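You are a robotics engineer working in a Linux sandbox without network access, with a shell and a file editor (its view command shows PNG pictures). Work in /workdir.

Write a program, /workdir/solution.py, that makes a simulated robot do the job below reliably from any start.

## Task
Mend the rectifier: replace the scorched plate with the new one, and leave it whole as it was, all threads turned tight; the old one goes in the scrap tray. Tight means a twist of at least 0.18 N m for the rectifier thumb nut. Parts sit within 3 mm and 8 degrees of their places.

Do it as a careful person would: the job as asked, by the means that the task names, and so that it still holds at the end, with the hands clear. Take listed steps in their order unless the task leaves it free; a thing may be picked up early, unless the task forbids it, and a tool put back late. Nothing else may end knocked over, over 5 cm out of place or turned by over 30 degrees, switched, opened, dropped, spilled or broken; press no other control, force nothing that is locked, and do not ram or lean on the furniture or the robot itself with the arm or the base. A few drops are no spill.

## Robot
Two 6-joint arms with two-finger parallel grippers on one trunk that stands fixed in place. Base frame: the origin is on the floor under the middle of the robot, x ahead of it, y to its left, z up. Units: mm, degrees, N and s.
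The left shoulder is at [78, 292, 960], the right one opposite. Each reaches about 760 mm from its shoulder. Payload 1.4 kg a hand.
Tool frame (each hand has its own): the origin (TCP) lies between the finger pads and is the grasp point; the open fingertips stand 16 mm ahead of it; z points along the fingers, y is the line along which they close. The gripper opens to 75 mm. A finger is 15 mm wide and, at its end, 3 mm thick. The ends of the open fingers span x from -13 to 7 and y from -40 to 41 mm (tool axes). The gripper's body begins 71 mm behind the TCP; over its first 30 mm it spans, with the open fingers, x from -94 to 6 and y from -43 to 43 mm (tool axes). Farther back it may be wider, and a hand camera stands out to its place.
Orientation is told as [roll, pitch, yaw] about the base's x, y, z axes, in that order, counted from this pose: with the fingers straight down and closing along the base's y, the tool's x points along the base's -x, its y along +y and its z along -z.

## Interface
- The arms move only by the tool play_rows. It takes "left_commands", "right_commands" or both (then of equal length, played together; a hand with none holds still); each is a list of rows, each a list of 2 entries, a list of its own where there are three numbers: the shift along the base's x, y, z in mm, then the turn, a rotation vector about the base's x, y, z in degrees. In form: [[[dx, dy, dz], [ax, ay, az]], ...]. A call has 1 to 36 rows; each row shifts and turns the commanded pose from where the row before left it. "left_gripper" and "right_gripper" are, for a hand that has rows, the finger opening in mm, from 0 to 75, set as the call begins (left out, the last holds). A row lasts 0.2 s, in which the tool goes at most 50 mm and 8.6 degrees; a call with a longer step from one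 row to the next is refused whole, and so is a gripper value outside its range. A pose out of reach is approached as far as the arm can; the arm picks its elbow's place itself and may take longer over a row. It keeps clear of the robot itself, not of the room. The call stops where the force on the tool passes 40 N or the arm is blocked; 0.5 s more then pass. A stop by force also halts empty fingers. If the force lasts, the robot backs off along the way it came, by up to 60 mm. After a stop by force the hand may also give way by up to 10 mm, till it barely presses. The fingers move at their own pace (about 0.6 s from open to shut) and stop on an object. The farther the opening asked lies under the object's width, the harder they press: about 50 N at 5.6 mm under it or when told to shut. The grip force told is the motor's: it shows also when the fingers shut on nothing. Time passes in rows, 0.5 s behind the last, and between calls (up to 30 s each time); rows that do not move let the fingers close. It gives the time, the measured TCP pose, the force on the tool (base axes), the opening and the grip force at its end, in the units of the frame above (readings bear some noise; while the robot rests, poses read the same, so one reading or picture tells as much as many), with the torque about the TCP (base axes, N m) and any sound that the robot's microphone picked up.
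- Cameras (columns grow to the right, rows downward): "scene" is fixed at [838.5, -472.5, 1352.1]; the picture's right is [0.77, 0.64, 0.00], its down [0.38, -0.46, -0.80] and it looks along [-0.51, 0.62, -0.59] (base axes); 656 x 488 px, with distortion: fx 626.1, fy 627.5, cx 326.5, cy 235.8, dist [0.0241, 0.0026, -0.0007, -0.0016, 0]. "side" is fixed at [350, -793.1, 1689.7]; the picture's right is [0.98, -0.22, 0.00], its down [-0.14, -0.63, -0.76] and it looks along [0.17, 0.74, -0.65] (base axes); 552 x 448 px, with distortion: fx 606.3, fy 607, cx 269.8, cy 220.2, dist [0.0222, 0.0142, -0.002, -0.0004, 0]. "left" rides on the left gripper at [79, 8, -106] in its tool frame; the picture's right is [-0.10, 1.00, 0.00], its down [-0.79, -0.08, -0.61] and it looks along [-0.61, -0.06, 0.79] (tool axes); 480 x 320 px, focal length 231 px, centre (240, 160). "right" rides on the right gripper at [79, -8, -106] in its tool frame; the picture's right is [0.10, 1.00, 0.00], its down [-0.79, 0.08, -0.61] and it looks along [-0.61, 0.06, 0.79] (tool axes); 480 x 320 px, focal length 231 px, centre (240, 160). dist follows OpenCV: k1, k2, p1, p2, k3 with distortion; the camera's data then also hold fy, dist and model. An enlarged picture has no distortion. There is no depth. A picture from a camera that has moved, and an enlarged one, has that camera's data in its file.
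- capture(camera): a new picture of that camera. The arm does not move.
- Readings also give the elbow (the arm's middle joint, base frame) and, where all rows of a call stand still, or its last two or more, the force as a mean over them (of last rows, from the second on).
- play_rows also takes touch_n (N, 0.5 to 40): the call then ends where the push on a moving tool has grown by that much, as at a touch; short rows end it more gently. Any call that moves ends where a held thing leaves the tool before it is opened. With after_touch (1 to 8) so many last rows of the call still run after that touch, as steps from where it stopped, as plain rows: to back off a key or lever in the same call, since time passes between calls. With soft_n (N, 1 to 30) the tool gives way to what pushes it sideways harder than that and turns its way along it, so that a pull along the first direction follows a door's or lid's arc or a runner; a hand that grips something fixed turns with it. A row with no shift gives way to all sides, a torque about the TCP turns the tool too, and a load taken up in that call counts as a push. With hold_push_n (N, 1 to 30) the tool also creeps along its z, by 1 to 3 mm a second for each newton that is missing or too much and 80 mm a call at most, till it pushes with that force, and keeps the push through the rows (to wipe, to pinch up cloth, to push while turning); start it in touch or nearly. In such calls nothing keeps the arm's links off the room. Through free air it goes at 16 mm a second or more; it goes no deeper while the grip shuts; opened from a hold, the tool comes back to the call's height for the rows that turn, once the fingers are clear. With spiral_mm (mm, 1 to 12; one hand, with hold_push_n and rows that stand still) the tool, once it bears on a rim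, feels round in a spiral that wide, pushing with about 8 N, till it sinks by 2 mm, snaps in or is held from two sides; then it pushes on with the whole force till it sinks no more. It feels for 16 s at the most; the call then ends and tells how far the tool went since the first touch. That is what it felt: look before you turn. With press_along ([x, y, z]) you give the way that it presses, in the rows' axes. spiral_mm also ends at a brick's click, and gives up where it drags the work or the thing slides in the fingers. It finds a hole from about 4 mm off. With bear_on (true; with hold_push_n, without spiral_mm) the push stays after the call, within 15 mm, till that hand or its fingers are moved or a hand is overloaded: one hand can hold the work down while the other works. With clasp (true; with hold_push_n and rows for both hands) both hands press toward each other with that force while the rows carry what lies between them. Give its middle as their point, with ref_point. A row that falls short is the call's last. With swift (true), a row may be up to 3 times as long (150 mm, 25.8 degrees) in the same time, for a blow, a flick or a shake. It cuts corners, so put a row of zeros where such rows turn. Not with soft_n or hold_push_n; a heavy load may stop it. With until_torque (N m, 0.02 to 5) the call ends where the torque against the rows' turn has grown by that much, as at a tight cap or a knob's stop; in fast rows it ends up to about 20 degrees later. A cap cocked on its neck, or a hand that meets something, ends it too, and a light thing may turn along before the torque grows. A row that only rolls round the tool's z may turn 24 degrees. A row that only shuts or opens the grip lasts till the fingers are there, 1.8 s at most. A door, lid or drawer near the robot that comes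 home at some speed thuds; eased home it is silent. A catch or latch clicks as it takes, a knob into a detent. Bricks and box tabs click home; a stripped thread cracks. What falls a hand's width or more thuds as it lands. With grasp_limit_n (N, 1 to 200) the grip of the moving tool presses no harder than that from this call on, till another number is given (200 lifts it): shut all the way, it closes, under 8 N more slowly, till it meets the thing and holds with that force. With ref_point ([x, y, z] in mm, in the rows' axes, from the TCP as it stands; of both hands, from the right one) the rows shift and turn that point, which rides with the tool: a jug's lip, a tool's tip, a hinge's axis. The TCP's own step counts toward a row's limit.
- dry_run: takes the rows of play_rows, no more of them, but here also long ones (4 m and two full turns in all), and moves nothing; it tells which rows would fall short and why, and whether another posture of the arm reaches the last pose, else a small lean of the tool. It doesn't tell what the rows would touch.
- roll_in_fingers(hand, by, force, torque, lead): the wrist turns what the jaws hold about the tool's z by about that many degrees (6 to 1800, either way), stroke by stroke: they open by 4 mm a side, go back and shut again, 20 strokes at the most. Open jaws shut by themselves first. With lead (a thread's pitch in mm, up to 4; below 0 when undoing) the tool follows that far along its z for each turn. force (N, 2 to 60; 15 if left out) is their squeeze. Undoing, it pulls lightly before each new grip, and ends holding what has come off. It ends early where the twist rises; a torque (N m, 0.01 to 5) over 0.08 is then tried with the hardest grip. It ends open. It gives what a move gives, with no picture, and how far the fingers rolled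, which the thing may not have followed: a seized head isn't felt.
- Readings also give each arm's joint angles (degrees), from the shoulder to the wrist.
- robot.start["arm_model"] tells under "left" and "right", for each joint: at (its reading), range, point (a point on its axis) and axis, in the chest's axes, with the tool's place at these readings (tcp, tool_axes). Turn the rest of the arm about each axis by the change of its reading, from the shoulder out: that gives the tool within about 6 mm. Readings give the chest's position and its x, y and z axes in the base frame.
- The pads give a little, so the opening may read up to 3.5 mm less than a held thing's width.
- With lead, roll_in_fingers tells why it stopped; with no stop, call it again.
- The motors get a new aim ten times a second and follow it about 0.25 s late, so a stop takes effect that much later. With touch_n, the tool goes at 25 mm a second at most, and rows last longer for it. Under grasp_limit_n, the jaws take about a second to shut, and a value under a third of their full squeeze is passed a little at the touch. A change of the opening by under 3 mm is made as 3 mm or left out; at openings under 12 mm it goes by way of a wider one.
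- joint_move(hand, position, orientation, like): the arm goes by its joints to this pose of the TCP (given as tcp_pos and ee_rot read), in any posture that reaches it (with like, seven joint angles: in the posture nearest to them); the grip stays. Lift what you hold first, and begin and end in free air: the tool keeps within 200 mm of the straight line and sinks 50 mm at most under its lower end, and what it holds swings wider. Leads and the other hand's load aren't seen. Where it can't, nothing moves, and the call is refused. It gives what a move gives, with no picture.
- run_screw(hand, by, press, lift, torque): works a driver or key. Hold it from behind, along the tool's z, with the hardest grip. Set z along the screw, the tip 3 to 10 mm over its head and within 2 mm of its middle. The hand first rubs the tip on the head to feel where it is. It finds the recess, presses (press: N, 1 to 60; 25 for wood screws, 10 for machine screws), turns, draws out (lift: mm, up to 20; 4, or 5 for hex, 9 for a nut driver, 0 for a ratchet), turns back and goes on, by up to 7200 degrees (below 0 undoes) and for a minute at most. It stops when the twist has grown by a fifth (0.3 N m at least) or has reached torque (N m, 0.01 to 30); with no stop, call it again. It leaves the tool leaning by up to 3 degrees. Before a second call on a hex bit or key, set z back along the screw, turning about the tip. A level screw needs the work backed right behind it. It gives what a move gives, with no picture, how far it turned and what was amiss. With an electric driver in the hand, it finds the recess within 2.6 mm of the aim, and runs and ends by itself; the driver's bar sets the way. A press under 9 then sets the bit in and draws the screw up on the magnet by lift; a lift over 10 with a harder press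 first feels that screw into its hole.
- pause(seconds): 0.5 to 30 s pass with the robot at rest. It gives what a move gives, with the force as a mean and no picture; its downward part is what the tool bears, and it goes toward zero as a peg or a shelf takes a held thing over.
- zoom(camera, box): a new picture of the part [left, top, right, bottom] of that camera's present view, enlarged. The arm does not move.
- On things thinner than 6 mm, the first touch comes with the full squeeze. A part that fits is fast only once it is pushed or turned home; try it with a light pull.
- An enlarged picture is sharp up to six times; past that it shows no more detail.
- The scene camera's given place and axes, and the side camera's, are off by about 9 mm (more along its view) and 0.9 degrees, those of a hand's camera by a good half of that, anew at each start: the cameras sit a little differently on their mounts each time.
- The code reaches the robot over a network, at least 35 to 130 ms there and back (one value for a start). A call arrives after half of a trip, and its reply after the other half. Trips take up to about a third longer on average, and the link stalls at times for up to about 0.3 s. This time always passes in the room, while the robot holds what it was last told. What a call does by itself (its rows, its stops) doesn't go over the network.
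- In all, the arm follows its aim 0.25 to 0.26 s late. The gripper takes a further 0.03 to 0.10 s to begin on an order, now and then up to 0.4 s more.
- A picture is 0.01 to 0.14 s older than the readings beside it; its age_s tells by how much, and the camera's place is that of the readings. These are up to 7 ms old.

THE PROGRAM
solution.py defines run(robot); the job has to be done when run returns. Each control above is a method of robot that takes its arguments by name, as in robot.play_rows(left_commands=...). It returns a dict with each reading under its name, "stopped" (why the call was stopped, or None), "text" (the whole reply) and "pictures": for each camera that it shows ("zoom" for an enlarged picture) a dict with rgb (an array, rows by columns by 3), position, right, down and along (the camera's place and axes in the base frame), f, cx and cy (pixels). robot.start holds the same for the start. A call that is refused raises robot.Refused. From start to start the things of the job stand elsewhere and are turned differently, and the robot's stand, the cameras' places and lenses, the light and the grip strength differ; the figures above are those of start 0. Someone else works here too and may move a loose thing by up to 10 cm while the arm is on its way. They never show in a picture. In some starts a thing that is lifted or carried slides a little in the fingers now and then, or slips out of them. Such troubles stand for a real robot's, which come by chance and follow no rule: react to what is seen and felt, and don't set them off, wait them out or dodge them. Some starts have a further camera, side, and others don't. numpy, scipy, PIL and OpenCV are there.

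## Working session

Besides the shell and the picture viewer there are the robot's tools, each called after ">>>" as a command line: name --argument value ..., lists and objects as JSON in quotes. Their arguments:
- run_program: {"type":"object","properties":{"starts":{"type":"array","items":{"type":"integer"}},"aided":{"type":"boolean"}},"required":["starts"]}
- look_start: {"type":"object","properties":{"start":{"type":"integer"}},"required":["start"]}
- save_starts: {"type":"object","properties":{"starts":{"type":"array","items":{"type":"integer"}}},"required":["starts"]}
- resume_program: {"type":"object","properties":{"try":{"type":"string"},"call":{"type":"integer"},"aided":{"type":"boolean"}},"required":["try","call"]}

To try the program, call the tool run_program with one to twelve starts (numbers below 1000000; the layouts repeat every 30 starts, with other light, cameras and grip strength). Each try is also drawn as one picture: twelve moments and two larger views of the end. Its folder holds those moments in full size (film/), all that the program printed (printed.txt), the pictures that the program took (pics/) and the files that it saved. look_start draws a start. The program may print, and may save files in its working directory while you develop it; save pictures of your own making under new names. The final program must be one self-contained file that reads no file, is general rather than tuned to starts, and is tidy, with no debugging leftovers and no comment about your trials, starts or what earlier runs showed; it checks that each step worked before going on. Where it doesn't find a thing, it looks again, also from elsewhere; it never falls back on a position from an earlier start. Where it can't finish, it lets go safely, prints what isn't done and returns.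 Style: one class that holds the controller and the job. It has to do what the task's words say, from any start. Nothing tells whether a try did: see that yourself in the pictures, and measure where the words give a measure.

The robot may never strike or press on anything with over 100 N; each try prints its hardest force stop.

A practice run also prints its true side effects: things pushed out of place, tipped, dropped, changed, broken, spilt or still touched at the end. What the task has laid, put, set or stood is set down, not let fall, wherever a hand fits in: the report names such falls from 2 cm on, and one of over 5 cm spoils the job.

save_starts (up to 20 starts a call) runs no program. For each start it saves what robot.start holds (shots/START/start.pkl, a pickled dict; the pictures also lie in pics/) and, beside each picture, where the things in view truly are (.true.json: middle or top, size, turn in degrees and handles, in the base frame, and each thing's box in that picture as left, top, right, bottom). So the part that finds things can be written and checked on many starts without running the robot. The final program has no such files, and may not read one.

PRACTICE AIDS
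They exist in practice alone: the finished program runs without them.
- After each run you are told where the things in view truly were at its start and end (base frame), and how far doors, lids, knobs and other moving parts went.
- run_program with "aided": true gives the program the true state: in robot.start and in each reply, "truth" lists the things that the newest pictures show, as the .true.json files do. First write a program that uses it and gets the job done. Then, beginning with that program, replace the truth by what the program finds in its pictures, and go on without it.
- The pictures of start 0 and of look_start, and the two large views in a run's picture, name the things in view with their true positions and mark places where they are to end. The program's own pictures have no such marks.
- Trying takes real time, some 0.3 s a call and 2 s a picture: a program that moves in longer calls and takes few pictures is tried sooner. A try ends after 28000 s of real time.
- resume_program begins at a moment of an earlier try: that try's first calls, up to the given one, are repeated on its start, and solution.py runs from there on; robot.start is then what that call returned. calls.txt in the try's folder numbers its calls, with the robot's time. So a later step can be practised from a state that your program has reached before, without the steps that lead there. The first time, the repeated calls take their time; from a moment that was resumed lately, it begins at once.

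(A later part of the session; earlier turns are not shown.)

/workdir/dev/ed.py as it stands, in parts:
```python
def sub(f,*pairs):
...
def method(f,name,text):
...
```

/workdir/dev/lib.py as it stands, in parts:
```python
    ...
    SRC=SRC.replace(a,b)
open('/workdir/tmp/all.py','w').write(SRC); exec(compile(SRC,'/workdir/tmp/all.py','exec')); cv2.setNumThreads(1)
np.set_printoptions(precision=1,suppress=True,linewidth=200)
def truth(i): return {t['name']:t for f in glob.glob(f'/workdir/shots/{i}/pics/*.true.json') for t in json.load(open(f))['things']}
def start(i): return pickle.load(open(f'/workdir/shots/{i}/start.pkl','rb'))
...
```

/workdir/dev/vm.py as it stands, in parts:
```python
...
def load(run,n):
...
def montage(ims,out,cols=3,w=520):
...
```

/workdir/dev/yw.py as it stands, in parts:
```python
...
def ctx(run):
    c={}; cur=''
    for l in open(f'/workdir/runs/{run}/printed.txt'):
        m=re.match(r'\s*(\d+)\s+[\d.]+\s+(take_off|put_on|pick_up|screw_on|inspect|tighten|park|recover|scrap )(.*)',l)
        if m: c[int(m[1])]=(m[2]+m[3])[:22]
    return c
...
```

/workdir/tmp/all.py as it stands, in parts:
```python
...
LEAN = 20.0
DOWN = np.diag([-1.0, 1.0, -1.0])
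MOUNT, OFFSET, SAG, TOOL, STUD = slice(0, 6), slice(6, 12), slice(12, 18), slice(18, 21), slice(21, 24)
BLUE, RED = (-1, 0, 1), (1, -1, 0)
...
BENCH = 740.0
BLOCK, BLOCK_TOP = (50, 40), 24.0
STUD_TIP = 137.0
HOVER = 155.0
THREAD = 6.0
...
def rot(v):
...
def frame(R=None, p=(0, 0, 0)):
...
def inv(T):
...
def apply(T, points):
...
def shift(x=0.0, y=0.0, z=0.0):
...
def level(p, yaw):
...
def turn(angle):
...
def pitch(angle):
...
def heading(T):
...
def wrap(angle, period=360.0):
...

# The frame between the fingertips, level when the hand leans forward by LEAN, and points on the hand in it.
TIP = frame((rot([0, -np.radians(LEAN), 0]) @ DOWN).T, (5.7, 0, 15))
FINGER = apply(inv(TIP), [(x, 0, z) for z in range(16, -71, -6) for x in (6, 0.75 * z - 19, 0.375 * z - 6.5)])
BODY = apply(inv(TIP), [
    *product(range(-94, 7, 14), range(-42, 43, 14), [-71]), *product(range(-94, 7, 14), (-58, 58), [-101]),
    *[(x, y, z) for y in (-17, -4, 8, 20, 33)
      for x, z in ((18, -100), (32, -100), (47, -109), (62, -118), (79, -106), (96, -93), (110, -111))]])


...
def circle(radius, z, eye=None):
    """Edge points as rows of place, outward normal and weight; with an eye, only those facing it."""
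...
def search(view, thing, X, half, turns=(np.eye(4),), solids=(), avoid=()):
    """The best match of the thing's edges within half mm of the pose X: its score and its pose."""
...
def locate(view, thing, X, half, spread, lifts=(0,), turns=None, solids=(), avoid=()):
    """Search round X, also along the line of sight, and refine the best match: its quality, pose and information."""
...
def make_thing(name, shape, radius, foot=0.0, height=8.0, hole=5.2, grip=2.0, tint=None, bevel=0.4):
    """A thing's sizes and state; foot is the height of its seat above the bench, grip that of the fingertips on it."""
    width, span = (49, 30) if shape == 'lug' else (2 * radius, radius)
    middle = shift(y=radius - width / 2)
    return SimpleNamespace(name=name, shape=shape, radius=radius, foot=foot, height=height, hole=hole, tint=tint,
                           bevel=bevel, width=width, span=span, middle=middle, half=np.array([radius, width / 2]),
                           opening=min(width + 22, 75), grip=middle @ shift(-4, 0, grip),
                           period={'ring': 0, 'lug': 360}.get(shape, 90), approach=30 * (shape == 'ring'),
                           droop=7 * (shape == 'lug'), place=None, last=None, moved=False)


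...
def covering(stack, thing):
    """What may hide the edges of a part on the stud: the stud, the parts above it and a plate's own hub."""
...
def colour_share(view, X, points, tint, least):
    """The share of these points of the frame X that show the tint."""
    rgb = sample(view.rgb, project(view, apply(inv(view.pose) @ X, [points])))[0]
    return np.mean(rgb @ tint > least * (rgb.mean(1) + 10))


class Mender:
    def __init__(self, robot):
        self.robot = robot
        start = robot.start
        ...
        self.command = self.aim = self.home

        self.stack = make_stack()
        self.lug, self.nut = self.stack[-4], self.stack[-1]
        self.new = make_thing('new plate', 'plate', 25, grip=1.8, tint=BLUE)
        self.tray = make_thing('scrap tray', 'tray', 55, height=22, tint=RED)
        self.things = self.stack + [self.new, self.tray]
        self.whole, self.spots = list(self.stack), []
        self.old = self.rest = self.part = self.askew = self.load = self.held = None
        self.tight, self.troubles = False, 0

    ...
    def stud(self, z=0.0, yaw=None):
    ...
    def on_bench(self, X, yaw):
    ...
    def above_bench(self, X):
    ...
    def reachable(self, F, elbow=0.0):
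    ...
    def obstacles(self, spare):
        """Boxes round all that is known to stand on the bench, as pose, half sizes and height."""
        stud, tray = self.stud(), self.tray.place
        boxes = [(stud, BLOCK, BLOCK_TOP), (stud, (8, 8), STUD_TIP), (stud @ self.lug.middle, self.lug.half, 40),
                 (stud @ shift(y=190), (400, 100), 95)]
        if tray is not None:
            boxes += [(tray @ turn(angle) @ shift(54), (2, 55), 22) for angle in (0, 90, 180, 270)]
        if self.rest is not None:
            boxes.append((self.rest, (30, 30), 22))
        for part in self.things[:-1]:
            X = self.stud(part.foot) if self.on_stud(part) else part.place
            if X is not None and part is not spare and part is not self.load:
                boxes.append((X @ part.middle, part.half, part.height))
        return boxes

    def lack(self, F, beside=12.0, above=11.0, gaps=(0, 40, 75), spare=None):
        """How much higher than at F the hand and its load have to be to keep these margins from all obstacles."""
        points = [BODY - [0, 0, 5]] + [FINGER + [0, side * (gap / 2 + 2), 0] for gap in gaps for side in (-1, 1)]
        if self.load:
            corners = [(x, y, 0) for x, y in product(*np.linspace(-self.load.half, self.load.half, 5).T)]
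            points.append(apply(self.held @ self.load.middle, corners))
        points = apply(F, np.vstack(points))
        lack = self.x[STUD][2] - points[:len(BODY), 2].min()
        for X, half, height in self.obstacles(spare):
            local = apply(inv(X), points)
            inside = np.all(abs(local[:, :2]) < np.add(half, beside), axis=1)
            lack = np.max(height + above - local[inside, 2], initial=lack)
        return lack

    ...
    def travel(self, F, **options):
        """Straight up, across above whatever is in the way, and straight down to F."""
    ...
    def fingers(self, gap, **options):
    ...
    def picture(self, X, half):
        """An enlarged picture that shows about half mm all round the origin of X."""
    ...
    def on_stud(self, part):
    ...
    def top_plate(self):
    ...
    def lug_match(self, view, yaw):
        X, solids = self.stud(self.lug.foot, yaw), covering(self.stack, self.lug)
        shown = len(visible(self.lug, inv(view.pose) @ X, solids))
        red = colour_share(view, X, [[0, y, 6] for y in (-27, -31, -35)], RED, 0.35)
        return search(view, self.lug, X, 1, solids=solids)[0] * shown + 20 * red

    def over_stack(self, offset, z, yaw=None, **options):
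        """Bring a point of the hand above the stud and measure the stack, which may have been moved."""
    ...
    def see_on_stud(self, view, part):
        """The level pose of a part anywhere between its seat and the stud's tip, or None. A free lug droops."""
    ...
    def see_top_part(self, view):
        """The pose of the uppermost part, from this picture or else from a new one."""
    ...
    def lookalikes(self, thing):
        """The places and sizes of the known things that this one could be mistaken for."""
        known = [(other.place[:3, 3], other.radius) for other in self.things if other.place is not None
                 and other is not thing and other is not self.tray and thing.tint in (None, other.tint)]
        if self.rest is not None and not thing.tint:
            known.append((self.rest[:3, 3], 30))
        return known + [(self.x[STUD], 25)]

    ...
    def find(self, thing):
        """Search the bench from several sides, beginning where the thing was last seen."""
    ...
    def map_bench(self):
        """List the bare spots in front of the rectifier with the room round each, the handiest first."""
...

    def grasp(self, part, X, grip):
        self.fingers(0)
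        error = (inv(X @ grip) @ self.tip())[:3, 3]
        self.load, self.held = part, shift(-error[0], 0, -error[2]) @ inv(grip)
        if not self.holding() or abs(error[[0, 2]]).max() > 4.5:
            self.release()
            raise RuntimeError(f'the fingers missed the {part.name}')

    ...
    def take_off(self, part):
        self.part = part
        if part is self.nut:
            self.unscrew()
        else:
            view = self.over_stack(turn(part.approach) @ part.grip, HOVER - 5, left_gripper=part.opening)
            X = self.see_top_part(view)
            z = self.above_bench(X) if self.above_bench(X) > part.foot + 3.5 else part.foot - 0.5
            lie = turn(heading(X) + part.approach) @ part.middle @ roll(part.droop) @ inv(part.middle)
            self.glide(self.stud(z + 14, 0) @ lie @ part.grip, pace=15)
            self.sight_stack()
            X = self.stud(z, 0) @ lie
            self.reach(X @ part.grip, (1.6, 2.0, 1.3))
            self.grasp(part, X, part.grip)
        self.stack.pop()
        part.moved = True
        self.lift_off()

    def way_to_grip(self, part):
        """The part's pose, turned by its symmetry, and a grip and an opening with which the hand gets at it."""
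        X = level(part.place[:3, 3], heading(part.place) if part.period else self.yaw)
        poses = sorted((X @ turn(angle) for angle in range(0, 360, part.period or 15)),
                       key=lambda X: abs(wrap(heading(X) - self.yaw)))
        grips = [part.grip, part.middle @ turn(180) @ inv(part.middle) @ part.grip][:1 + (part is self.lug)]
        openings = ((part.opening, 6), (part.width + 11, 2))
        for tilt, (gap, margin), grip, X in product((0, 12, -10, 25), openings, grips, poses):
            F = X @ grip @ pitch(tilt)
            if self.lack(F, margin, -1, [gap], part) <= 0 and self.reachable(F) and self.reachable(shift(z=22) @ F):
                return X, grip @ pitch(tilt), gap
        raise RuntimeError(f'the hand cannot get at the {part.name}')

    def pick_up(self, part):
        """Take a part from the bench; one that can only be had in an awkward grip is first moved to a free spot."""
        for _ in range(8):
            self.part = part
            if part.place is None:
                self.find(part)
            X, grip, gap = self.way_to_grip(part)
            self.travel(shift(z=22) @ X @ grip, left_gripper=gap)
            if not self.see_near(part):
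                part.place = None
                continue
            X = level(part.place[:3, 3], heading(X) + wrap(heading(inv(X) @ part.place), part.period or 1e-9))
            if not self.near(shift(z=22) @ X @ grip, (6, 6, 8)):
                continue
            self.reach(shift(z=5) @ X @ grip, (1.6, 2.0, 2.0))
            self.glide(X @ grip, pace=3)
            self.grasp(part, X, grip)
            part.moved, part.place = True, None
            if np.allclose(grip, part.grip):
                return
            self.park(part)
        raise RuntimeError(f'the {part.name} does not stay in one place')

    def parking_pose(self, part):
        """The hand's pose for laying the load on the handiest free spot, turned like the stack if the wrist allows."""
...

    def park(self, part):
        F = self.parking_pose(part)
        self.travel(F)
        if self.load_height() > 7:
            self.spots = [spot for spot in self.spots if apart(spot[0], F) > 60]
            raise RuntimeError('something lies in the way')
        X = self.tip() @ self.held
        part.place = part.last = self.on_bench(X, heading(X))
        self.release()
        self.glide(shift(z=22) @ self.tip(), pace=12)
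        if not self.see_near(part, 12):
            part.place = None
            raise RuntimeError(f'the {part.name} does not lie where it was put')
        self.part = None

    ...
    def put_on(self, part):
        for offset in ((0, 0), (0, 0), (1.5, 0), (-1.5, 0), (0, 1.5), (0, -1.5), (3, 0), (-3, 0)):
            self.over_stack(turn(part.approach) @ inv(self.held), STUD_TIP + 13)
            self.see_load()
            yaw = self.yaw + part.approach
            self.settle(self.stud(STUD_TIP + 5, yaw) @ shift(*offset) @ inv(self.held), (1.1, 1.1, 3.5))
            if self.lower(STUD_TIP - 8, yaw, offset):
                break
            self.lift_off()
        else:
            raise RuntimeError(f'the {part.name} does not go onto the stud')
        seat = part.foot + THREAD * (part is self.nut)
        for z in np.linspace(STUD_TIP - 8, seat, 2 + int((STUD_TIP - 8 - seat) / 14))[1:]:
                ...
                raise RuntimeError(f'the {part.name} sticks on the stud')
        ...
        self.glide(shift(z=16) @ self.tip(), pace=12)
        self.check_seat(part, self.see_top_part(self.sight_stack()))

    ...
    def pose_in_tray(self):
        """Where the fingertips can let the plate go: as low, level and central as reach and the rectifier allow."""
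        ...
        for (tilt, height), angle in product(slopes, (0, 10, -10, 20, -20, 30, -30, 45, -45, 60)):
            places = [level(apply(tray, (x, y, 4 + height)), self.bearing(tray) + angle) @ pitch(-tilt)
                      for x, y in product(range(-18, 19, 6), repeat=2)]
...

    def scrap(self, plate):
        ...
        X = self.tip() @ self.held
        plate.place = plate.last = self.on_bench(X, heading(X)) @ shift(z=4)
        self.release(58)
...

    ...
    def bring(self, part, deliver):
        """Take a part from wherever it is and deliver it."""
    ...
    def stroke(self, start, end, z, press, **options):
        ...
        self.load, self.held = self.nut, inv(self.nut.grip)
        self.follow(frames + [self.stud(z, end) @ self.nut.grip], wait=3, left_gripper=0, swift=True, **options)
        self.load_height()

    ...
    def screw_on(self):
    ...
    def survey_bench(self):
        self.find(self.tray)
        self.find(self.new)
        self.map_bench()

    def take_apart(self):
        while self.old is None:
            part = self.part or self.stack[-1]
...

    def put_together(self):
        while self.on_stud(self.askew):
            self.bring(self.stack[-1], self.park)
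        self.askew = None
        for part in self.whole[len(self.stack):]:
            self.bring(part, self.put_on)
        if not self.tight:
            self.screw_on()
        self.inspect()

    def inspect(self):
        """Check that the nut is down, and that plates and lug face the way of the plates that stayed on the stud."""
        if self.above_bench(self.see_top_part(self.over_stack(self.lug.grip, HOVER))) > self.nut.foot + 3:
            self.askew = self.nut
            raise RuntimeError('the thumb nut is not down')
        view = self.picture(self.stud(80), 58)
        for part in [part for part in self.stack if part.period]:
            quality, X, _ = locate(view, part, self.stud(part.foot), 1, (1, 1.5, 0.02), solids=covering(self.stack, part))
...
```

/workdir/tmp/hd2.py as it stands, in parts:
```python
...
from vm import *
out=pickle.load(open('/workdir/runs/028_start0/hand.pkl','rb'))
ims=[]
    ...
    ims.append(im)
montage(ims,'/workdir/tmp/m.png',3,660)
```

```bash
cd /workdir && grep -E "^(82[7-9]|83[0-5]) " runs/027_start70/plays.txt; python dev/tr.py 027_start70 820 850; python dev/vm.py 027_start70:828,830,836,843; grep -E "^ *(44[0-9]|45[0-2]) " runs/027_start70/printed.txt | cut -c1-200
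```

```text
827 17 [28.8 33.  77.5 46.4 91.1 11.1] [-0.08 -0.57  0.61 -0.69 -0.11 -0.29] [0.4 0.7 1.7] 37.8 [-2.7, 1.5, 0.1]
829 7 [28.7 36.5 85.  36.4 91.1 11.2] [ 0.08  0.1  -0.35  0.66 -0.05 -0.  ] [-0.9 -1.   0.5] 37.8 [-1.0, 0.1, 0.5]
831 5 [28.6 37.6 86.9 33.5 91.1 11.2] [-0.03  0.1  -0.09  0.43 -0.04  0.01] [-1.6 -0.4 -0.6] 37.8 [-0.2, 0.1, -0.7]
832 1 [28.6 37.6 86.9 33.5 90.9 11.2] [-0.    0.08 -0.09  0.43 -0.24  0.02] [-1.3 -1.2 -0.5] 14.3 [0.3, 0.9, 0.2]
833 15 [28.8 36.4 80.5 47.2 90.8 11.6] [ 0.07  3.34  2.35  0.9  -0.3   0.44] [-20.2  -7.8 -36. ] 7.6 [-0.3, -0.2, -14.4]
834 1 [28.7 34.3 78.6 46.8 90.8 11.6] [ 0.01  1.25  0.45  0.46 -0.31  0.42] [ -5.3  -3.1 -11.9] 37.5 [0.5, -0.6, 0.2]
835 6 [28.6 34.  76.  48.6 91.4 11.2] [-0.04  0.79 -0.16  0.47  0.25  0.02] [-2.4  0.4 -5.4] 37.5 [-0.4, 0.2, 0.4]
0826 rectifier plate [ -98.3 -140.7    4.    -1.     0. ]
0828 plate spacer [-8.5  2.8 83.  19.   0. ]
0836 black lug [-31.1 -18.4  36.   19.    0. ]
0836 rectifier plate [-35.4  -5.7  44.   19.    0. ]
0836 rectifier plate [-35.4  -5.7  59.   19.    0. ]
0836 new plate [-35.4  -5.7  75.   37.    0. ]
0836 plate spacer [-35.4  -5.7  83.   31.    0. ]
0836 rectifier block [-36.1  -4.9  69.   15.    0. ]
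027_start70 828 (320, 480, 3) [28.8 33.  77.5 46.4 91.1 11.1]
027_start70 830 (320, 480, 3) [28.7 36.5 85.  36.4 91.1 11.2]
027_start70 836 (320, 480, 3) [28.6 34.  76.  48.6 91.4 11.2]
027_start70 843 (320, 480, 3) [29.3 13.2 95.9 48.6 86.5 -1.8]
 441  967.2         stack [468.7  76.1 736.9] d [ 0.1  0.2 -0. ] fix [-0.1 -0.1  0. ] yaw -45.1 (-1, 0, 1) q=0.85
 441  967.2         < see_on_stud view thumb nut -> S[  0.    0.  119.9]y-0 
 443  972.5         < settle S[ -2.6   3.  124.9]y-49 (2.5,2.5,2.2) -> None tip S[ -3.6   2.7 124.4]y-49 gap 43.7 F [-0.2, 0.7, -0.6] T 0.0
 444  976.8         < stroke -93.8 36.2 119.9 12.0 -> None tip S[ -5.2  -0.  124.8]y81 gap 24.6 F [-1.8, 1.4, 0.1] T -0.06
 446  985.2         < stroke -93.8 36.2 120.3 0 -> None tip S[ -4.1   4.8 125.5]y82 gap 24.0 F [-1.7, 3.3, 0.3] T -0.06
 448  993.3         < stroke -93.8 36.2 120.6 0 -> None tip S[ -4.6   2.9 127.4]y82 gap 24.0 F [-2.2, 4.6, -0.4] T -0.02
 451  997.0         stack [464.9  81.9 737.1] d [-3.7  5.9  0.2] fix [ 0.4 -0.7 -0.1] yaw -45.1 (-1, 0, 1) q=0.89
 451  997.0         < see_on_stud view thumb nut -> S[  0.    0.  120.4]y-0 
```

```bash
cd /workdir && cat tmp/t.py; cat dev/ed.py; ls dev tmp | tr '\n' ' '
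```

```text
import sys; sys.path.insert(0,'/workdir/dev')
from lib import *
def fake(i):
    m=Mender(SimpleNamespace(start=start(i),Refused=KeyError)); T=truth(i); c=T['scorched plate']['centre']; m.x[STUD]=[c[0],c[1],740]; m.yaw=-45.
    m.tray.place=level([*T['scrap']['top'][:2],740],T['scrap']['yaw']); m.new.place=level([*T['new plate']['centre'][:2],756],-45); m.rest=shift(z=-16)@m.new.place; m.rows=0; m.minj4=99; m.nv=0
    def play(cs,**k):
        m.q=m.command=cs[-1]; m.rows+=len(cs); m.minj4=min(m.minj4,min(c[2] for c in cs))
        if 'left_gripper' in k: m.gap=k['left_gripper']
    m.play=play; m.picture=lambda X,h: None; m.sight_stack=lambda *a: None; m.see_on_stud=lambda *a: None
    m.see_on_bench=lambda *a,**k: True; m.see_load=lambda: 0; m.holding=lambda: m.load is not None
    return m
def bb(view,X):
    g=np.arange(-280,281,2.); grid=np.stack(np.meshgrid(g,g),-1); bare=grid[...,1]>-185; m.nv+=1
    for Y,h in ((m.rest,(40,36)),(m.tray.place,(65,60)),(m.stud(),(60,46))):
        P=apply(inv(Y)@X,np.dstack([grid,0*g[:,None]+0*g])); bare&=~((abs(P[...,0])<h[0])&(abs(P[...,1])<h[1]))
    return grid,bare
import lib; lib.bare_bench=bb
if __name__=='__main__':
  for i in eval(sys.argv[1]):
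    m=fake(i); t0=time.time(); out=f'{i:2d} '
    try:
        m.travel(m.stud(155)); m.map_bench(); out+=f'v{m.nv} n{len(m.spots)} '
        X=next(s for s,r in m.spots if r>50 and m.lack(s@shift(-25,0,25))<0 and m.reachable(s@shift(-25,0,25),40)); out+=str((inv(m.stud())@X)[:2,3].round().astype(int))+' | '; parked=[]
        for _ in range(6):
            p=m.stack.pop(); m.load=p; m.held=inv(p.grip); m.travel(m.stud(150)@turn(p.approach)@p.grip); m.park(p); out+=str((inv(m.stud())@p.place@p.middle)[:2,3].round().astype(int)); parked.append(p)
        p=m.stack.pop(); m.load=p; m.held=inv(p.grip); m.travel(m.stud(150)@p.grip); m.minj4=99
        F=m.pose_in_tray(); out+=' tray tilt %.0f z %.0f'%(np.degrees(np.arccos(F[2,2])),F[2,3]-744); m.scrap(p); out+=' j4 %.0f |'%m.minj4
        for p in [m.new]+parked[::-1]:
            X,g,gap=m.way_to_grip(p); out+=' %d%s'%(round(heading(X)+45),'' if np.allclose(g,p.grip) and gap==p.opening else '!'); p.place=None
        a=m.nut_arc(); out+=' arc %.0f'%(a[1]-a[0]); m.withdraw()
    except RuntimeError as e: out+=' !! '+str(e)
    print(out,'%.0fs'%(time.time()-t0),flush=True)
def sub(f,*pairs):
    f='/workdir/src/'+{'a':'a_geometry','b':'b_vision','c':'c_arm','d':'d_see','e':'e_job'}.get(f,f)+'.py'
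    s=open(f).read()
    for a,b in pairs:
        assert s.count(a)==1,(f,a,s.count(a))
        s=s.replace(a,b)
    open(f,'w').write(s)
def method(f,name,text):
    import re
    f='/workdir/src/'+{'a':'a_geometry','b':'b_vision','c':'c_arm','d':'d_see','e':'e_job'}.get(f,f)+'.py'
    s=open(f).read()
    m=re.search(r'^( *)def '+name+r'\(.*\n(?:\1 +.*\n|\n(?=\1 +))*',s,re.M); assert m,name
    s=s[:m.start()]+text.lstrip('\n')+s[m.end()+(0 if text else 1):]
    open(f,'w').write(s)
dev: an1.py an2.py an3.py an4.py an5.py an6.py base.py calib.pkl core.py ed.py ev.py exp2.py exp3.py exp4.py h.py kin.py lay.py lib.py lm.py mont.py off.py see.py spy.py spy2.py st.py t1.py tips.py top.py tr.py tv.py vis.py vm.py x1.py x2.py x3.py x4.py x5.py x6.py x7.py yw.py  tmp: a.png all.py b.png c.png d.png e1.py e2.py e3.py exp1.py hd.py hd2.py kf0.pkl kf1.pkl kf1.py kf2.py m.png o1 o2 s2.py src_v1 src_v2 src_v3 t.py t10.py t2.py t3.py t4.py t5.py t6.py t7.py t8.py t9.py x_hand.py 
```

```bash
cd /workdir && python - <<'E'
import sys; sys.path.insert(0,'/workdir/dev')
from ed import *
sub('a',("""# The frame between the fingertips, level when the hand leans forward by LEAN, and points on the hand in it.
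TIP = frame((rot([0, -np.radians(LEAN), 0]) @ DOWN).T, (5.7, 0, 15))
FINGER = apply(inv(TIP), [(x, 0, z) for z in range(16, -71, -6) for x in (6, 0.75 * z - 19, 0.375 * z - 6.5)])
BODY = apply(inv(TIP), [
    *product(range(-94, 7, 14), range(-42, 43, 14), [-71]), *product(range(-94, 7, 14), (-58, 58), [-101]),
""","""# The frame between the fingertips, level when the hand leans forward by LEAN, and points on the hand in it.
# A finger is a wedge; its y counts outward from its pad.
TIP = frame((rot([0, -np.radians(LEAN), 0]) @ DOWN).T, (5.7, 0, 15))
FINGER = apply(inv(TIP), [(x, y, 16 - 62 * t) for t in np.linspace(0, 1, 12) for y in (0, 3 + 24 * t)
                          for x in np.linspace(6, -7 - 87 * t, 2 + int(7 * t))])
BODY = apply(inv(TIP), [
    *product(range(-94, 7, 14), range(-42, 43, 14), [-62]), *product(range(-94, 7, 14), (-58, 58), [-101]),
"""))
sub('c',("""        points = [BODY - [0, 0, 5]] + [FINGER + [0, side * (gap / 2 + 2), 0] for gap in gaps for side in (-1, 1)]
""","""        points = [BODY - [0, 0, 5]] + [(FINGER + [0, gap / 2, 0]) * [1, side, 1] for gap in gaps for side in (-1, 1)]
"""))
sub('b',("""opening=min(width + 22, 75), grip=middle @ shift(-4, 0, grip),""","""opening=min(width + 22, 75), shut=width - 7, grip=middle @ shift(-4, 0, grip),"""))
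sub('e',("""    def grasp(self, part, X, grip):
        self.fingers(0)""","""    def grasp(self, part, X, grip):
        self.fingers(part.shut)"""),
("wait=3, left_gripper=0, swift=True","wait=3, left_gripper=self.nut.shut, swift=True"),
("""        self.fingers(0)
        self.load, self.held, tight""","""        self.fingers(self.nut.shut)
        self.load, self.held, tight"""))
method('e','way_to_grip','''
    def way_to_grip(self, part):
        """The part's pose, and a grip and an opening with which the hand gets at it; its usual grip if possible."""
        angles = sorted(range(-180, 180, min(part.period, 180) or 15), key=abs)
        ways = product((0, 12, -10, 25, 36), ((part.opening, 6), (part.width + 11, 2)), angles)
        for tilt, (gap, margin), angle in sorted(ways, key=lambda way: bool(way[0] or way[2] and part.period)):
            spin = part.middle @ turn(angle) @ inv(part.middle)
            X, grip = (part.place, spin @ part.grip) if part.period else (part.place @ spin, part.grip)
            F = X @ grip @ pitch(tilt)
            if self.lack(F, margin, -1, [gap], part) <= 0 and self.reachable(F) and self.reachable(shift(z=22) @ F):
                return X, grip @ pitch(tilt), gap
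        raise RuntimeError(f'the hand cannot get at the {part.name}')
''')
E
cat > tmp/pk.py <<'E'
import sys; sys.path.insert(0,'/workdir/dev'); sys.path.insert(0,'/workdir/tmp')
from lib import *
import re
def fromck(run):
    n=int(re.search(r'^ *(\d+) +[\d.]+ take_apart',open(f'/workdir/runs/{run}/printed.txt').read(),re.M)[1])
    d=pickle.load(open(f'/workdir/runs/{run}/ck{n}.pkl','rb')); st=d.pop('start')
    m=Mender(SimpleNamespace(start=st,Refused=KeyError))
    for k in ('x','yaw','q','aim','command','spots','rest','fix','gap'): setattr(m,k,d[k])
    m.tray.place=d['tray'].place; m.new.place=level(d['new'].place[:3,3],m.yaw); m.rows=0; m.minj4=99
    def play(cs,**k):
        m.q=m.command=cs[-1]; m.rows+=len(cs); m.minj4=min(m.minj4,min(c[2] for c in cs))
        if 'left_gripper' in k: m.gap=k['left_gripper']
    m.play=play; m.picture=lambda X,h: None; m.sight_stack=lambda *a: None; m.see_on_stud=lambda *a: None
    m.see_on_bench=lambda *a,**k: True; m.see_load=lambda: 0; m.holding=lambda: m.load is not None
    return m
def box(im,m,X,half,c):
    P=apply(inv(m.stud())@X,[(a*half[0],b*half[1],0) for a,b in ((1,1),(1,-1),(-1,-1),(-1,1))]); cv2.polylines(im,[np.int32(np.c_[280+P[:,0],60-P[:,1]])],True,c,1)
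if __name__=='__main__':
  ims=[]
  for run in sorted(glob.glob('/workdir/runs/'+sys.argv[1])):
    run=run.split('/')[-1]; m=fromck(run); t0=time.time(); out=run[4:]+' '; im=np.full((300,560,3),255,np.uint8); parked=[]
    for s,r in m.spots:
        p=(inv(m.stud())@s)[:2,3]; F=level(s[:3,3],m.yaw)@shift(-4,0,3); cv2.circle(im,(int(280+p[0]),int(60-p[1])),2,(0,200,0) if m.reachable(F,50) else (230,200,0) if m.reachable(F,30) else (200,200,200),-1)
    for X,h,_ in m.obstacles(None): box(im,m,X,h,(0,0,0))
    try:
        for _ in range(6):
            p=m.stack.pop(); m.load=p; m.held=inv(p.grip); m.travel(m.stud(150)@turn(p.approach)@p.grip); m.park(p); out+=str((inv(m.stud())@p.place@p.middle)[:2,3].round().astype(int)); parked.append(p); box(im,m,p.place@p.middle,p.half,(255,0,0))
        p=m.stack.pop(); m.load=p; m.held=inv(p.grip); m.travel(m.stud(150)@p.grip); m.minj4=99
        F=m.pose_in_tray(); out+=' tray tilt %.0f z %.0f'%(np.degrees(np.arccos(F[2,2])),F[2,3]-744); m.scrap(p); out+=' j4 %.0f |'%m.minj4
        for p in [m.new]+parked[::-1]:
            X,g,gap=m.way_to_grip(p); out+=' %d%s'%(round(heading(X)+45),'' if np.allclose(g,p.grip) and gap==p.opening else '!'); p.place=None
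    except RuntimeError as e: out+=' !! '+str(e)
    print(out,'%.0fs'%(time.time()-t0),flush=True); cv2.putText(im,run,(5,15),0,0.5,(0,0,0)); ims.append(im)
  from vm import montage; montage(ims,'/workdir/tmp/m.png',3,560)
E
python tmp/pk.py '027*'
```

```text
start43 [   0 -104][ -40 -104][  40 -104][ -80 -104][-136  -96][ 72 -88] tray tilt 8 z 2 j4 42 | !! the hand cannot get at the new plate 6s
start61 [ -24 -104][ -64 -104][-104  -88][  16 -104][-160  -96][-104 -136] tray tilt 8 z 7 j4 44 | !! the hand cannot get at the new plate 5s
start64 [ -16 -104][ -56 -104][-96 -88][  24 -104][-152  -96][ -96 -136] tray tilt 8 z 7 j4 41 | !! the hand cannot get at the new plate 5s
start66 [   0 -104][ -40 -104][-96 -88][  40 -104][-152  -96][ -80 -136] tray tilt 14 z 9 j4 34 | !! the hand cannot get at the new plate 10s
start67 [   0 -104][ -40 -104][  40 -104][ -80 -104][-128  -96][  40 -152] tray tilt 14 z 8 j4 55 | !! the hand cannot get at the new plate 9s
start68 [ -40 -104][ -80 -104][   0 -104][-120  -96][  56 -104][-152  -88] tray tilt 26 z 12 j4 34 | !! the hand cannot get at the new plate 11s
start69 [-96 -88][-136  -88][ -72 -144][-112 -144][-168 -136][-64 -80] tray tilt 0 z 2 j4 69 | !! the hand cannot get at the new plate 10s
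start70 [  -8 -104][ -48 -104][-96 -88][  32 -104][-152  -96][ -88 -136] tray tilt 8 z 6 j4 28 | !! the hand cannot get at the new plate 7s
start74 [   0 -104][ -40 -104][  40 -104][ -80 -104][-136  -96][  40 -152] tray tilt 8 z 8 j4 42 | !! the hand cannot get at the new plate 4s
start77 [   0 -104][ -40 -104][-96 -88][  40 -128] !! there is no room on the bench 4s
start80 [   0 -104][ -40 -104][ 56 -88][ -80 -104][-136  -96][  40 -136] tray tilt 8 z 4 j4 45 | !! the hand cannot get at the new plate 6s
start81 [ -64 -104][-104  -96][ -24 -104][-144  -96][  32 -112][-104 -144] tray tilt 20 z 12 j4 31 | !! the hand cannot get at the new plate 7s
```

```bash
cd /workdir && python - <<'E'
import sys; sys.path.insert(0,'/workdir/dev')
from lib import *
T=truth(0); print(T['plate rest'],T['new plate'],T['scrap tray'] if 'scrap tray' in T else None)
E
```

```text
{'name': 'plate rest', 'centre': [438.0, 241.0, 751.0], 'size': [60.0, 60.0, 22.0], 'yaw': -45.0, 'tilt': 0, 'foot_top_z': [740.0, 762.0], 'box': [255, 105, 299, 134]} {'name': 'new plate', 'centre': [438.0, 241.0, 760.0], 'size': [50.0, 50.0, 8.0], 'yaw': -45.0, 'tilt': 0, 'foot_top_z': [756.0, 764.0], 'box': [260, 114, 297, 146]} None
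```

View /workdir/tmp/m.png

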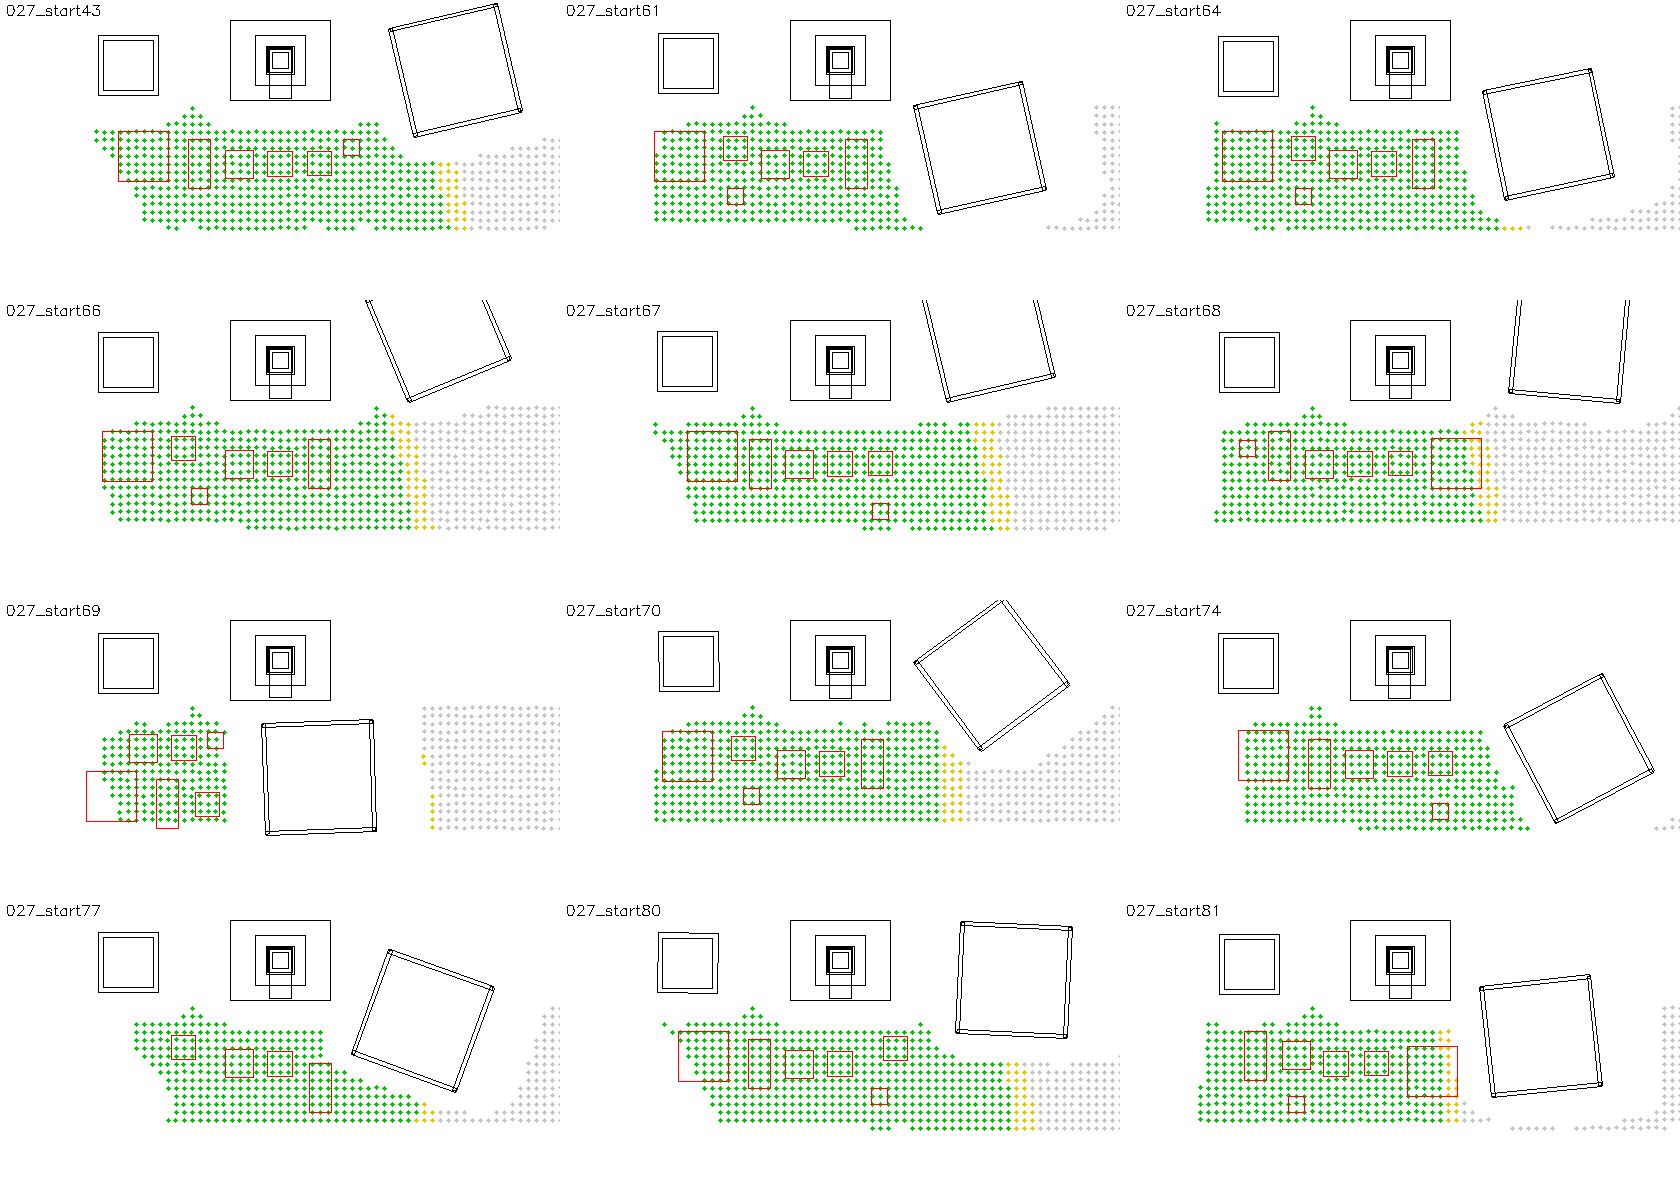

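```bash
cd /workdir && cat > tmp/lug.py <<'E'
import sys; sys.path.insert(0,'/workdir/dev')
from vm import *
import re
rows=[]
def cases():
    for run in sorted(glob.glob('/workdir/runs/02[67]*')):
        run=run.split('/')[-1]; txt=open(f'/workdir/runs/{run}/printed.txt').read()
        for kind,pat in (('free',r'^ *(\d+) .*see_on_stud view red lug'),('insp',r'^ *(\d+) .*insp red lug')):
            for n in re.findall(pat,txt,re.M):
                try: d=load(run,int(n))
                except Exception: continue
                L=[t for t in d.truth or [] if t['name']=='red lug']; B=[t for t in d.truth or [] if t['name']=='rectifier block']
                if L and B and abs(wrap(heading(d.stud)-B[0]['yaw']))<4: yield kind,run,n,d,L[0],B[0]
if __name__=='__main__':
  for kind,run,n,d,L,B in cases():
    m=Mender(SimpleNamespace(start=start(0))); m.x[STUD]=d.stud[:3,3]; m.yaw=heading(d.stud)
    if kind=='free':
        m.stack=m.stack[:-3]; X=m.see_on_stud(d.view,m.lug)
        if X is None: print(run,n,'none'); continue
        z=m.above_bench(X); e=wrap(heading(X)-L['yaw'])
    else:
        q,X,_=locate(d.view,m.lug,m.stud(96),1,(1,1.5,0.02),solids=covering(m.stack,m.lug)); z=m.above_bench(X); e=wrap(heading(X)-L['yaw'])
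    print(kind,run[4:],n,'z %.1f'%z,'true c %.0f tilt %d'%(L['centre'][2]-740,L['tilt']),'yaw err %.1f'%e,'stack yaw err %.1f'%(m.yaw-B['yaw']),'true rel',L['yaw']-B['yaw'])
E
python tmp/lug.py | sort -k1,1 -k9,9n | column -t
```

```text
bash: column: command not found
```

```bash
cd /workdir && python tmp/lug.py | sort -k1,1 -k10,10n
```

```text
free start64 536 z 97.9 true c 99 tilt 1 yaw err 8.1 stack yaw err 0.4 true rel 0.0
free start64 538 z 96.7 true c 99 tilt 1 yaw err 3.7 stack yaw err 0.4 true rel 0.0
free start81 324 z 95.5 true c 99 tilt 1 yaw err 7.0 stack yaw err 0.2 true rel 0.0
free start81 326 z 99.8 true c 99 tilt 1 yaw err 2.9 stack yaw err 0.2 true rel 0.0
free start42 368 z 99.1 true c 99 tilt 2 yaw err 3.5 stack yaw err -0.5 true rel 0.0
free start80 129 z 95.8 true c 99 tilt 3 yaw err 2.4 stack yaw err -0.6 true rel 3.0
free start32 272 z 98.6 true c 99 tilt 4 yaw err 1.1 stack yaw err -0.2 true rel 0.0
free start64 249 z 96.6 true c 99 tilt 4 yaw err 2.0 stack yaw err 0.6 true rel 0.0
free start67 280 z 96.3 true c 99 tilt 4 yaw err 2.0 stack yaw err 1.3 true rel 1.0
free start61 266 z 98.4 true c 99 tilt 5 yaw err 0.0 stack yaw err 0.4 true rel 0.0
free start64 595 z 98.5 true c 99 tilt 5 yaw err 0.4 stack yaw err 0.4 true rel 0.0
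free start69 158 z 97.9 true c 99 tilt 5 yaw err 2.7 stack yaw err -0.4 true rel -7.0
free start69 160 z 96.8 true c 99 tilt 5 yaw err 2.3 stack yaw err -0.4 true rel -7.0
free start67 139 z 96.5 true c 99 tilt 6 yaw err 3.3 stack yaw err 1.3 true rel -8.0
free start69 139 z 99.3 true c 99 tilt 6 yaw err 0.4 stack yaw err -0.1 true rel -11.0
free start69 279 z 100.1 true c 99 tilt 6 yaw err -0.2 stack yaw err -0.3 true rel -1.0
free start66 126 z 99.4 true c 99 tilt 7 yaw err 0.7 stack yaw err 0.8 true rel 1.0
free start81 202 z 99.2 true c 99 tilt 7 yaw err 0.5 stack yaw err 0.9 true rel 1.0
free start43 250 z 99.6 true c 99 tilt 8 yaw err -0.5 stack yaw err -0.0 true rel 1.0
free start66 241 z 98.9 true c 99 tilt 8 yaw err 1.0 stack yaw err 0.6 true rel 0.0
free start69 147 z 96.8 true c 99 tilt 8 yaw err 1.6 stack yaw err -0.4 true rel -8.0
free start69 149 z 98.2 true c 99 tilt 8 yaw err 1.0 stack yaw err -0.4 true rel -8.0
free start68 162 z 96.4 true c 99 tilt 9 yaw err 1.1 stack yaw err 0.6 true rel -6.0
free start70 157 z 98.2 true c 99 tilt 9 yaw err -0.5 stack yaw err 1.5 true rel 1.0
free start74 541 z 99.5 true c 99 tilt 9 yaw err -3.2 stack yaw err 0.3 true rel 1.0
free start32 151 z 98.7 true c 99 tilt 10 yaw err -2.9 stack yaw err -0.0 true rel 3.0
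free start43 149 z 96.9 true c 99 tilt 10 yaw err -2.9 stack yaw err 0.5 true rel 4.0
free start64 565 z 98.7 true c 99 tilt 10 yaw err -3.6 stack yaw err 0.4 true rel 0.0
free start64 567 z 99.0 true c 99 tilt 10 yaw err -2.1 stack yaw err 0.4 true rel 0.0
free start67 524 z 98.6 true c 99 tilt 10 yaw err -1.3 stack yaw err -0.9 true rel 2.0
free start67 581 z 99.0 true c 99 tilt 10 yaw err -1.5 stack yaw err -0.9 true rel -3.0
free start70 278 z 96.9 true c 99 tilt 10 yaw err -1.6 stack yaw err 1.2 true rel 0.0
free start74 267 z 97.6 true c 99 tilt 10 yaw err -2.6 stack yaw err -0.0 true rel 0.0
free start80 247 z 99.6 true c 99 tilt 10 yaw err -4.3 stack yaw err -1.1 true rel 0.0
free start42 238 z 97.2 true c 99 tilt 11 yaw err -3.2 stack yaw err -0.4 true rel -6.0
free start43 131 z 100.1 true c 99 tilt 11 yaw err -3.4 stack yaw err 0.2 true rel 1.0
free start61 144 z 98.4 true c 99 tilt 11 yaw err 0.0 stack yaw err 0.8 true rel -1.0
free start64 128 z 97.5 true c 99 tilt 11 yaw err -2.3 stack yaw err 0.8 true rel 1.0
free start64 510 z 97.5 true c 99 tilt 11 yaw err -0.4 stack yaw err 0.4 true rel 8.0
free start68 283 z 97.2 true c 99 tilt 11 yaw err -3.0 stack yaw err 0.4 true rel 0.0
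free start74 146 z 99.3 true c 99 tilt 11 yaw err -3.6 stack yaw err 0.2 true rel -10.0
free start74 513 z 99.4 true c 99 tilt 11 yaw err -2.7 stack yaw err 0.3 true rel 9.0
free start81 336 z 96.5 true c 99 tilt 11 yaw err -1.7 stack yaw err 0.2 true rel -2.0
free start81 338 z 98.9 true c 99 tilt 11 yaw err -1.4 stack yaw err 0.2 true rel -2.0
free start81 368 z 98.7 true c 99 tilt 11 yaw err -3.5 stack yaw err 0.2 true rel 0.0
insp start32 418 z 95.9 true c 100 tilt 0 yaw err 0.6 stack yaw err 2.8 true rel 2.0
insp start42 614 z 95.5 true c 100 tilt 0 yaw err 2.8 stack yaw err -0.5 true rel 1.0
insp start61 452 z 96.5 true c 100 tilt 0 yaw err 0.8 stack yaw err 0.4 true rel -2.0
insp start64 424 z 97.0 true c 100 tilt 0 yaw err 1.7 stack yaw err 2.6 true rel 6.0
insp start66 408 z 95.9 true c 100 tilt 0 yaw err 1.0 stack yaw err 1.6 true rel 0.0
insp start67 739 z 96.3 true c 100 tilt 0 yaw err 2.7 stack yaw err 1.1 true rel -3.0
insp start68 470 z 95.3 true c 100 tilt 0 yaw err 1.3 stack yaw err 1.4 true rel 2.0
insp start69 448 z 96.2 true c 100 tilt 0 yaw err 1.8 stack yaw err 0.7 true rel -2.0
insp start70 437 z 95.4 true c 100 tilt 0 yaw err 2.4 stack yaw err 2.2 true rel 6.0
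insp start74 426 z 95.6 true c 100 tilt 0 yaw err 1.0 stack yaw err 1.0 true rel 7.0
insp start74 696 z 96.5 true c 100 tilt 0 yaw err 0.7 stack yaw err 3.3 true rel 1.0
insp start80 401 z 96.3 true c 100 tilt 0 yaw err 1.3 stack yaw err 0.9 true rel -1.0
insp start81 580 z 96.8 true c 100 tilt 0 yaw err 2.3 stack yaw err 0.2 true rel 4.0
```

```bash
cd /workdir && python - <<'E'
import sys; sys.path.insert(0,'/workdir/dev')
from ed import *
sub('a',("BLOCK, BLOCK_TOP = (50, 40), 24.0\n","BLOCK, BLOCK_TOP = (50, 40), 24.0\nREST_TOP, TRAY_FLOOR = 16.0, 4.0\n"))
sub('b',("""    return np.mean(rgb @ tint > least * (rgb.mean(1) + 10))
""","""    return np.mean(rgb @ tint > least * (rgb.mean(1) + 10))


def red_sleeve(view, X):
    return colour_share(view, X, [[0, y, 6] for y in (-27, -31, -35)], RED, 0.35)
"""))
sub('c',("""            boxes.append((self.rest, (30, 30), 22))
""","""            boxes.append((self.rest, (30, 30), REST_TOP - 3))
        if self.kept is not None:
            boxes.append((self.kept, (25, 36), 8))
"""),
("self.old = self.rest = self.part","self.old = self.rest = self.kept = self.part"))
sub('d',("""        red = colour_share(view, X, [[0, y, 6] for y in (-27, -31, -35)], RED, 0.35)
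        return search(view, self.lug, X, 1, solids=solids)[0] * shown + 20 * red
""","""        return search(view, self.lug, X, 1, solids=solids)[0] * shown + 20 * red_sleeve(view, X)
"""),
("""        \"\"\"The places and sizes of the known things that this one could be mistaken for.\"\"\"""","""        \"\"\"Circles round the known things that this one could be mistaken for, and round the back of the bench.\"\"\""""),
("return known + [(self.x[STUD], 25)]","return known + [(self.x[STUD], 25), (apply(self.stud(), (0, 1095, 0)), 1000)]"))
method('d','see_on_bench','''
    def floor(self, thing, X):
        """The height of what a thing at X lies on: the block, the plate rest, the tray or else the bench."""
        floors = [(self.stud(), BLOCK, BLOCK_TOP), (self.rest, 30, REST_TOP), (self.tray.place, 52, TRAY_FLOOR)]
        if thing is self.new and not thing.moved and self.above_bench(X) > REST_TOP / 2:
            return REST_TOP
        return max((height for Y, half, height in floors if Y is not None and thing is not self.tray
                    and np.all(abs(inv(Y) @ X)[:2, 3] < half)), default=0.0)

    def see_on_bench(self, thing, guess, half, lifts, least, avoid=()):
        """Look for a thing within half mm of a guess; if it is there, its place is renewed."""
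        view = self.picture(guess @ shift(z=5), min(half + thing.span + 6, 120))
        quality, X, _ = locate(view, thing, guess, half, (20, 4, 0.02), lifts, avoid=[*self.lookalikes(thing), *avoid])
        ray, floor = view.pose[:3, 3] - X[:3, 3], self.floor(thing, X)
        error = self.above_bench(X) - floor
        if quality < least - 0.12 * (thing is self.tray) or abs(error) > 4 + np.linalg.norm(ray) / 25:
            return False
        if thing is self.lug and red_sleeve(view, X) < 0.5:
            return False
        yaw = self.yaw if thing.last is None else heading(thing.last)
        yaw += wrap(heading(X) - yaw, thing.period or 1e-9)
        thing.place = thing.last = level(X[:3, 3] - 0.6 * error * ray / ray[2], yaw)
        if thing is self.new and floor == REST_TOP:
            self.rest = self.on_bench(thing.place, yaw)
        return True
''')
sub('e',("z = self.above_bench(X) if self.above_bench(X) > part.foot + 3.5 else part.foot - 0.5",
"z = self.above_bench(X) if self.hangs(part, X) else part.foot - 0.5"),
("""            X = level(part.place[:3, 3], heading(X) + wrap(heading(inv(X) @ part.place), part.period or 1e-9))
""","""            X = part.place if part.period else level(part.place[:3, 3], heading(X))
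"""),
("""    def park(self, part):
        F = self.parking_pose(part)
""","""    def park(self, part):
        if part.shape == 'plate':
            self.kept = None
        F = self.parking_pose(part)
"""),
("""        self.find(self.new)
        self.map_bench()
""","""        self.find(self.new)
        self.map_bench()
        self.load, self.held = self.top_plate(), inv(self.new.grip)
        self.kept, self.load = self.parking_pose(self.load) @ self.held, None
"""),
("level(apply(tray, (x, y, 4 + height))","level(apply(tray, (x, y, TRAY_FLOOR + height))"),
("self.on_bench(X, heading(X)) @ shift(z=4)","self.on_bench(X, heading(X)) @ shift(z=TRAY_FLOOR)"))
method('e','check_seat','''
    def hangs(self, part, X):
        """Whether a part that is seen at X is caught on the stud above its seat."""
        return self.above_bench(X) > part.foot + THREAD * (part is self.nut) + 4 + part.droop / 3

    def check_seat(self, part, X):
        self.part = None
        if self.hangs(part, X) or abs(heading(X @ turn(-self.yaw))) > 4 + part.droop:
            self.askew = part
            raise RuntimeError(f'the {part.name} does not sit right')
''')
method('e','put_together','''
    def put_together(self):
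        while self.on_stud(self.askew):
            self.bring(self.stack[-1], self.park)
        if self.askew:
            self.askew = None
            self.inspect(5)
        for part in self.whole[len(self.stack):]:
            if part is self.nut:
                self.inspect(5)
            self.bring(part, self.put_on)
        if not self.tight:
            self.screw_on()
        if self.above_bench(self.see_top_part(self.inspect(7.5))) > self.nut.foot + 3:
            self.askew = self.nut
            raise RuntimeError('the thumb nut is not down')
''')
method('e','inspect','''
    def inspect(self, limit):
        """Check that plates and lug face the way of the plates that stayed on the stud; returns a picture of the top."""
        top = self.over_stack(self.lug.grip, HOVER)
        view = self.picture(self.stud(80), 58)
        for part in [part for part in self.stack[:-1] if part.period]:
            quality, X, _ = locate(view, part, self.stud(part.foot), 1, (1, 1.5, 0.02), solids=covering(self.stack, part))
            error = wrap(heading(X) - self.yaw, part.period) if quality > 0.55 else 0
            if not part.moved:
                self.yaw += error
            elif abs(error) > limit:
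                self.askew = part
                raise RuntimeError(f'the {part.name} has turned on the stud')
        return top
''')
E
sed -i "s/    parked=\[\]; XX//; s/^    try:\$/    try:\n        m.load,m.held=m.top_plate(),inv(m.new.grip); m.kept,m.load=m.parking_pose(m.load)@m.held,None/" tmp/pk.py; python tmp/pk.py '027*'
```

```text
start43 [ -56 -104][ 56 -96][-96 -88][-136  -96][   0 -112][  48 -144] tray tilt 8 z 2 j4 42 | 0 0 0 0 0 0 0 7s
start61 [ -72 -104][-112  -80][-152  -88][  32 -112][ -16 -104][-112 -136] tray tilt 8 z 7 j4 44 | 0 0 0 0 0 0 0 5s
start64 [ -64 -104][-104  -96][-144  -88][  48 -128][  -8 -104][ -88 -152] tray tilt 8 z 7 j4 41 | 0 0 0 0 0 0 0 5s
start66 [ -56 -104][-96 -96][ 56 -88][-136  -88][   0 -112][  48 -136] tray tilt 14 z 9 j4 34 | 1 1 1 1 1 1 1 9s
start67 [ -56 -104][ 56 -96][-96 -88][-136  -88][   0 -112][  48 -144] tray tilt 14 z 8 j4 55 | 1 1 1 1 1 1 1 8s
start68 [-96 -88][-136  -80][  24 -104][  64 -104][ -40 -104][ -88 -144] tray tilt 26 z 12 j4 34 | 1 1 1 1 1 1 1 10s
start69 [-152  -88][-144 -152][ -64 -160] !! there is no room on the bench 7s
start70 [ -64 -104][-112  -80][ 56 -88][-152  -88][  -8 -104][-104 -136] tray tilt 8 z 6 j4 28 | 1 1 1 1 1 1 1 7s
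start74 [ -56 -104][ 56 -96][-96 -88][-136  -96][   0 -112][  48 -144] tray tilt 8 z 8 j4 42 | 0 0 0 0 0 0 0 4s
start77 [ -56 -104][-96 -96][  56 -136][-128  -80][   0 -112][ -96 -144] tray tilt 0 z 2 j4 43 | 1 1 1 1! 1 1 1 5s
start80 [   0 -104][ -40 -104][-96 -88][-136  -96][  56 -104][ -80 -136] tray tilt 8 z 4 j4 45 | 0 0 0 0 0 0 0 6s
start81 [ -40 -104][   0 -104][-152  -88][  40 -136][-96 -80][ -80 -144] tray tilt 20 z 12 j4 31 | 0 0 0 0 0 0 0 7s
```

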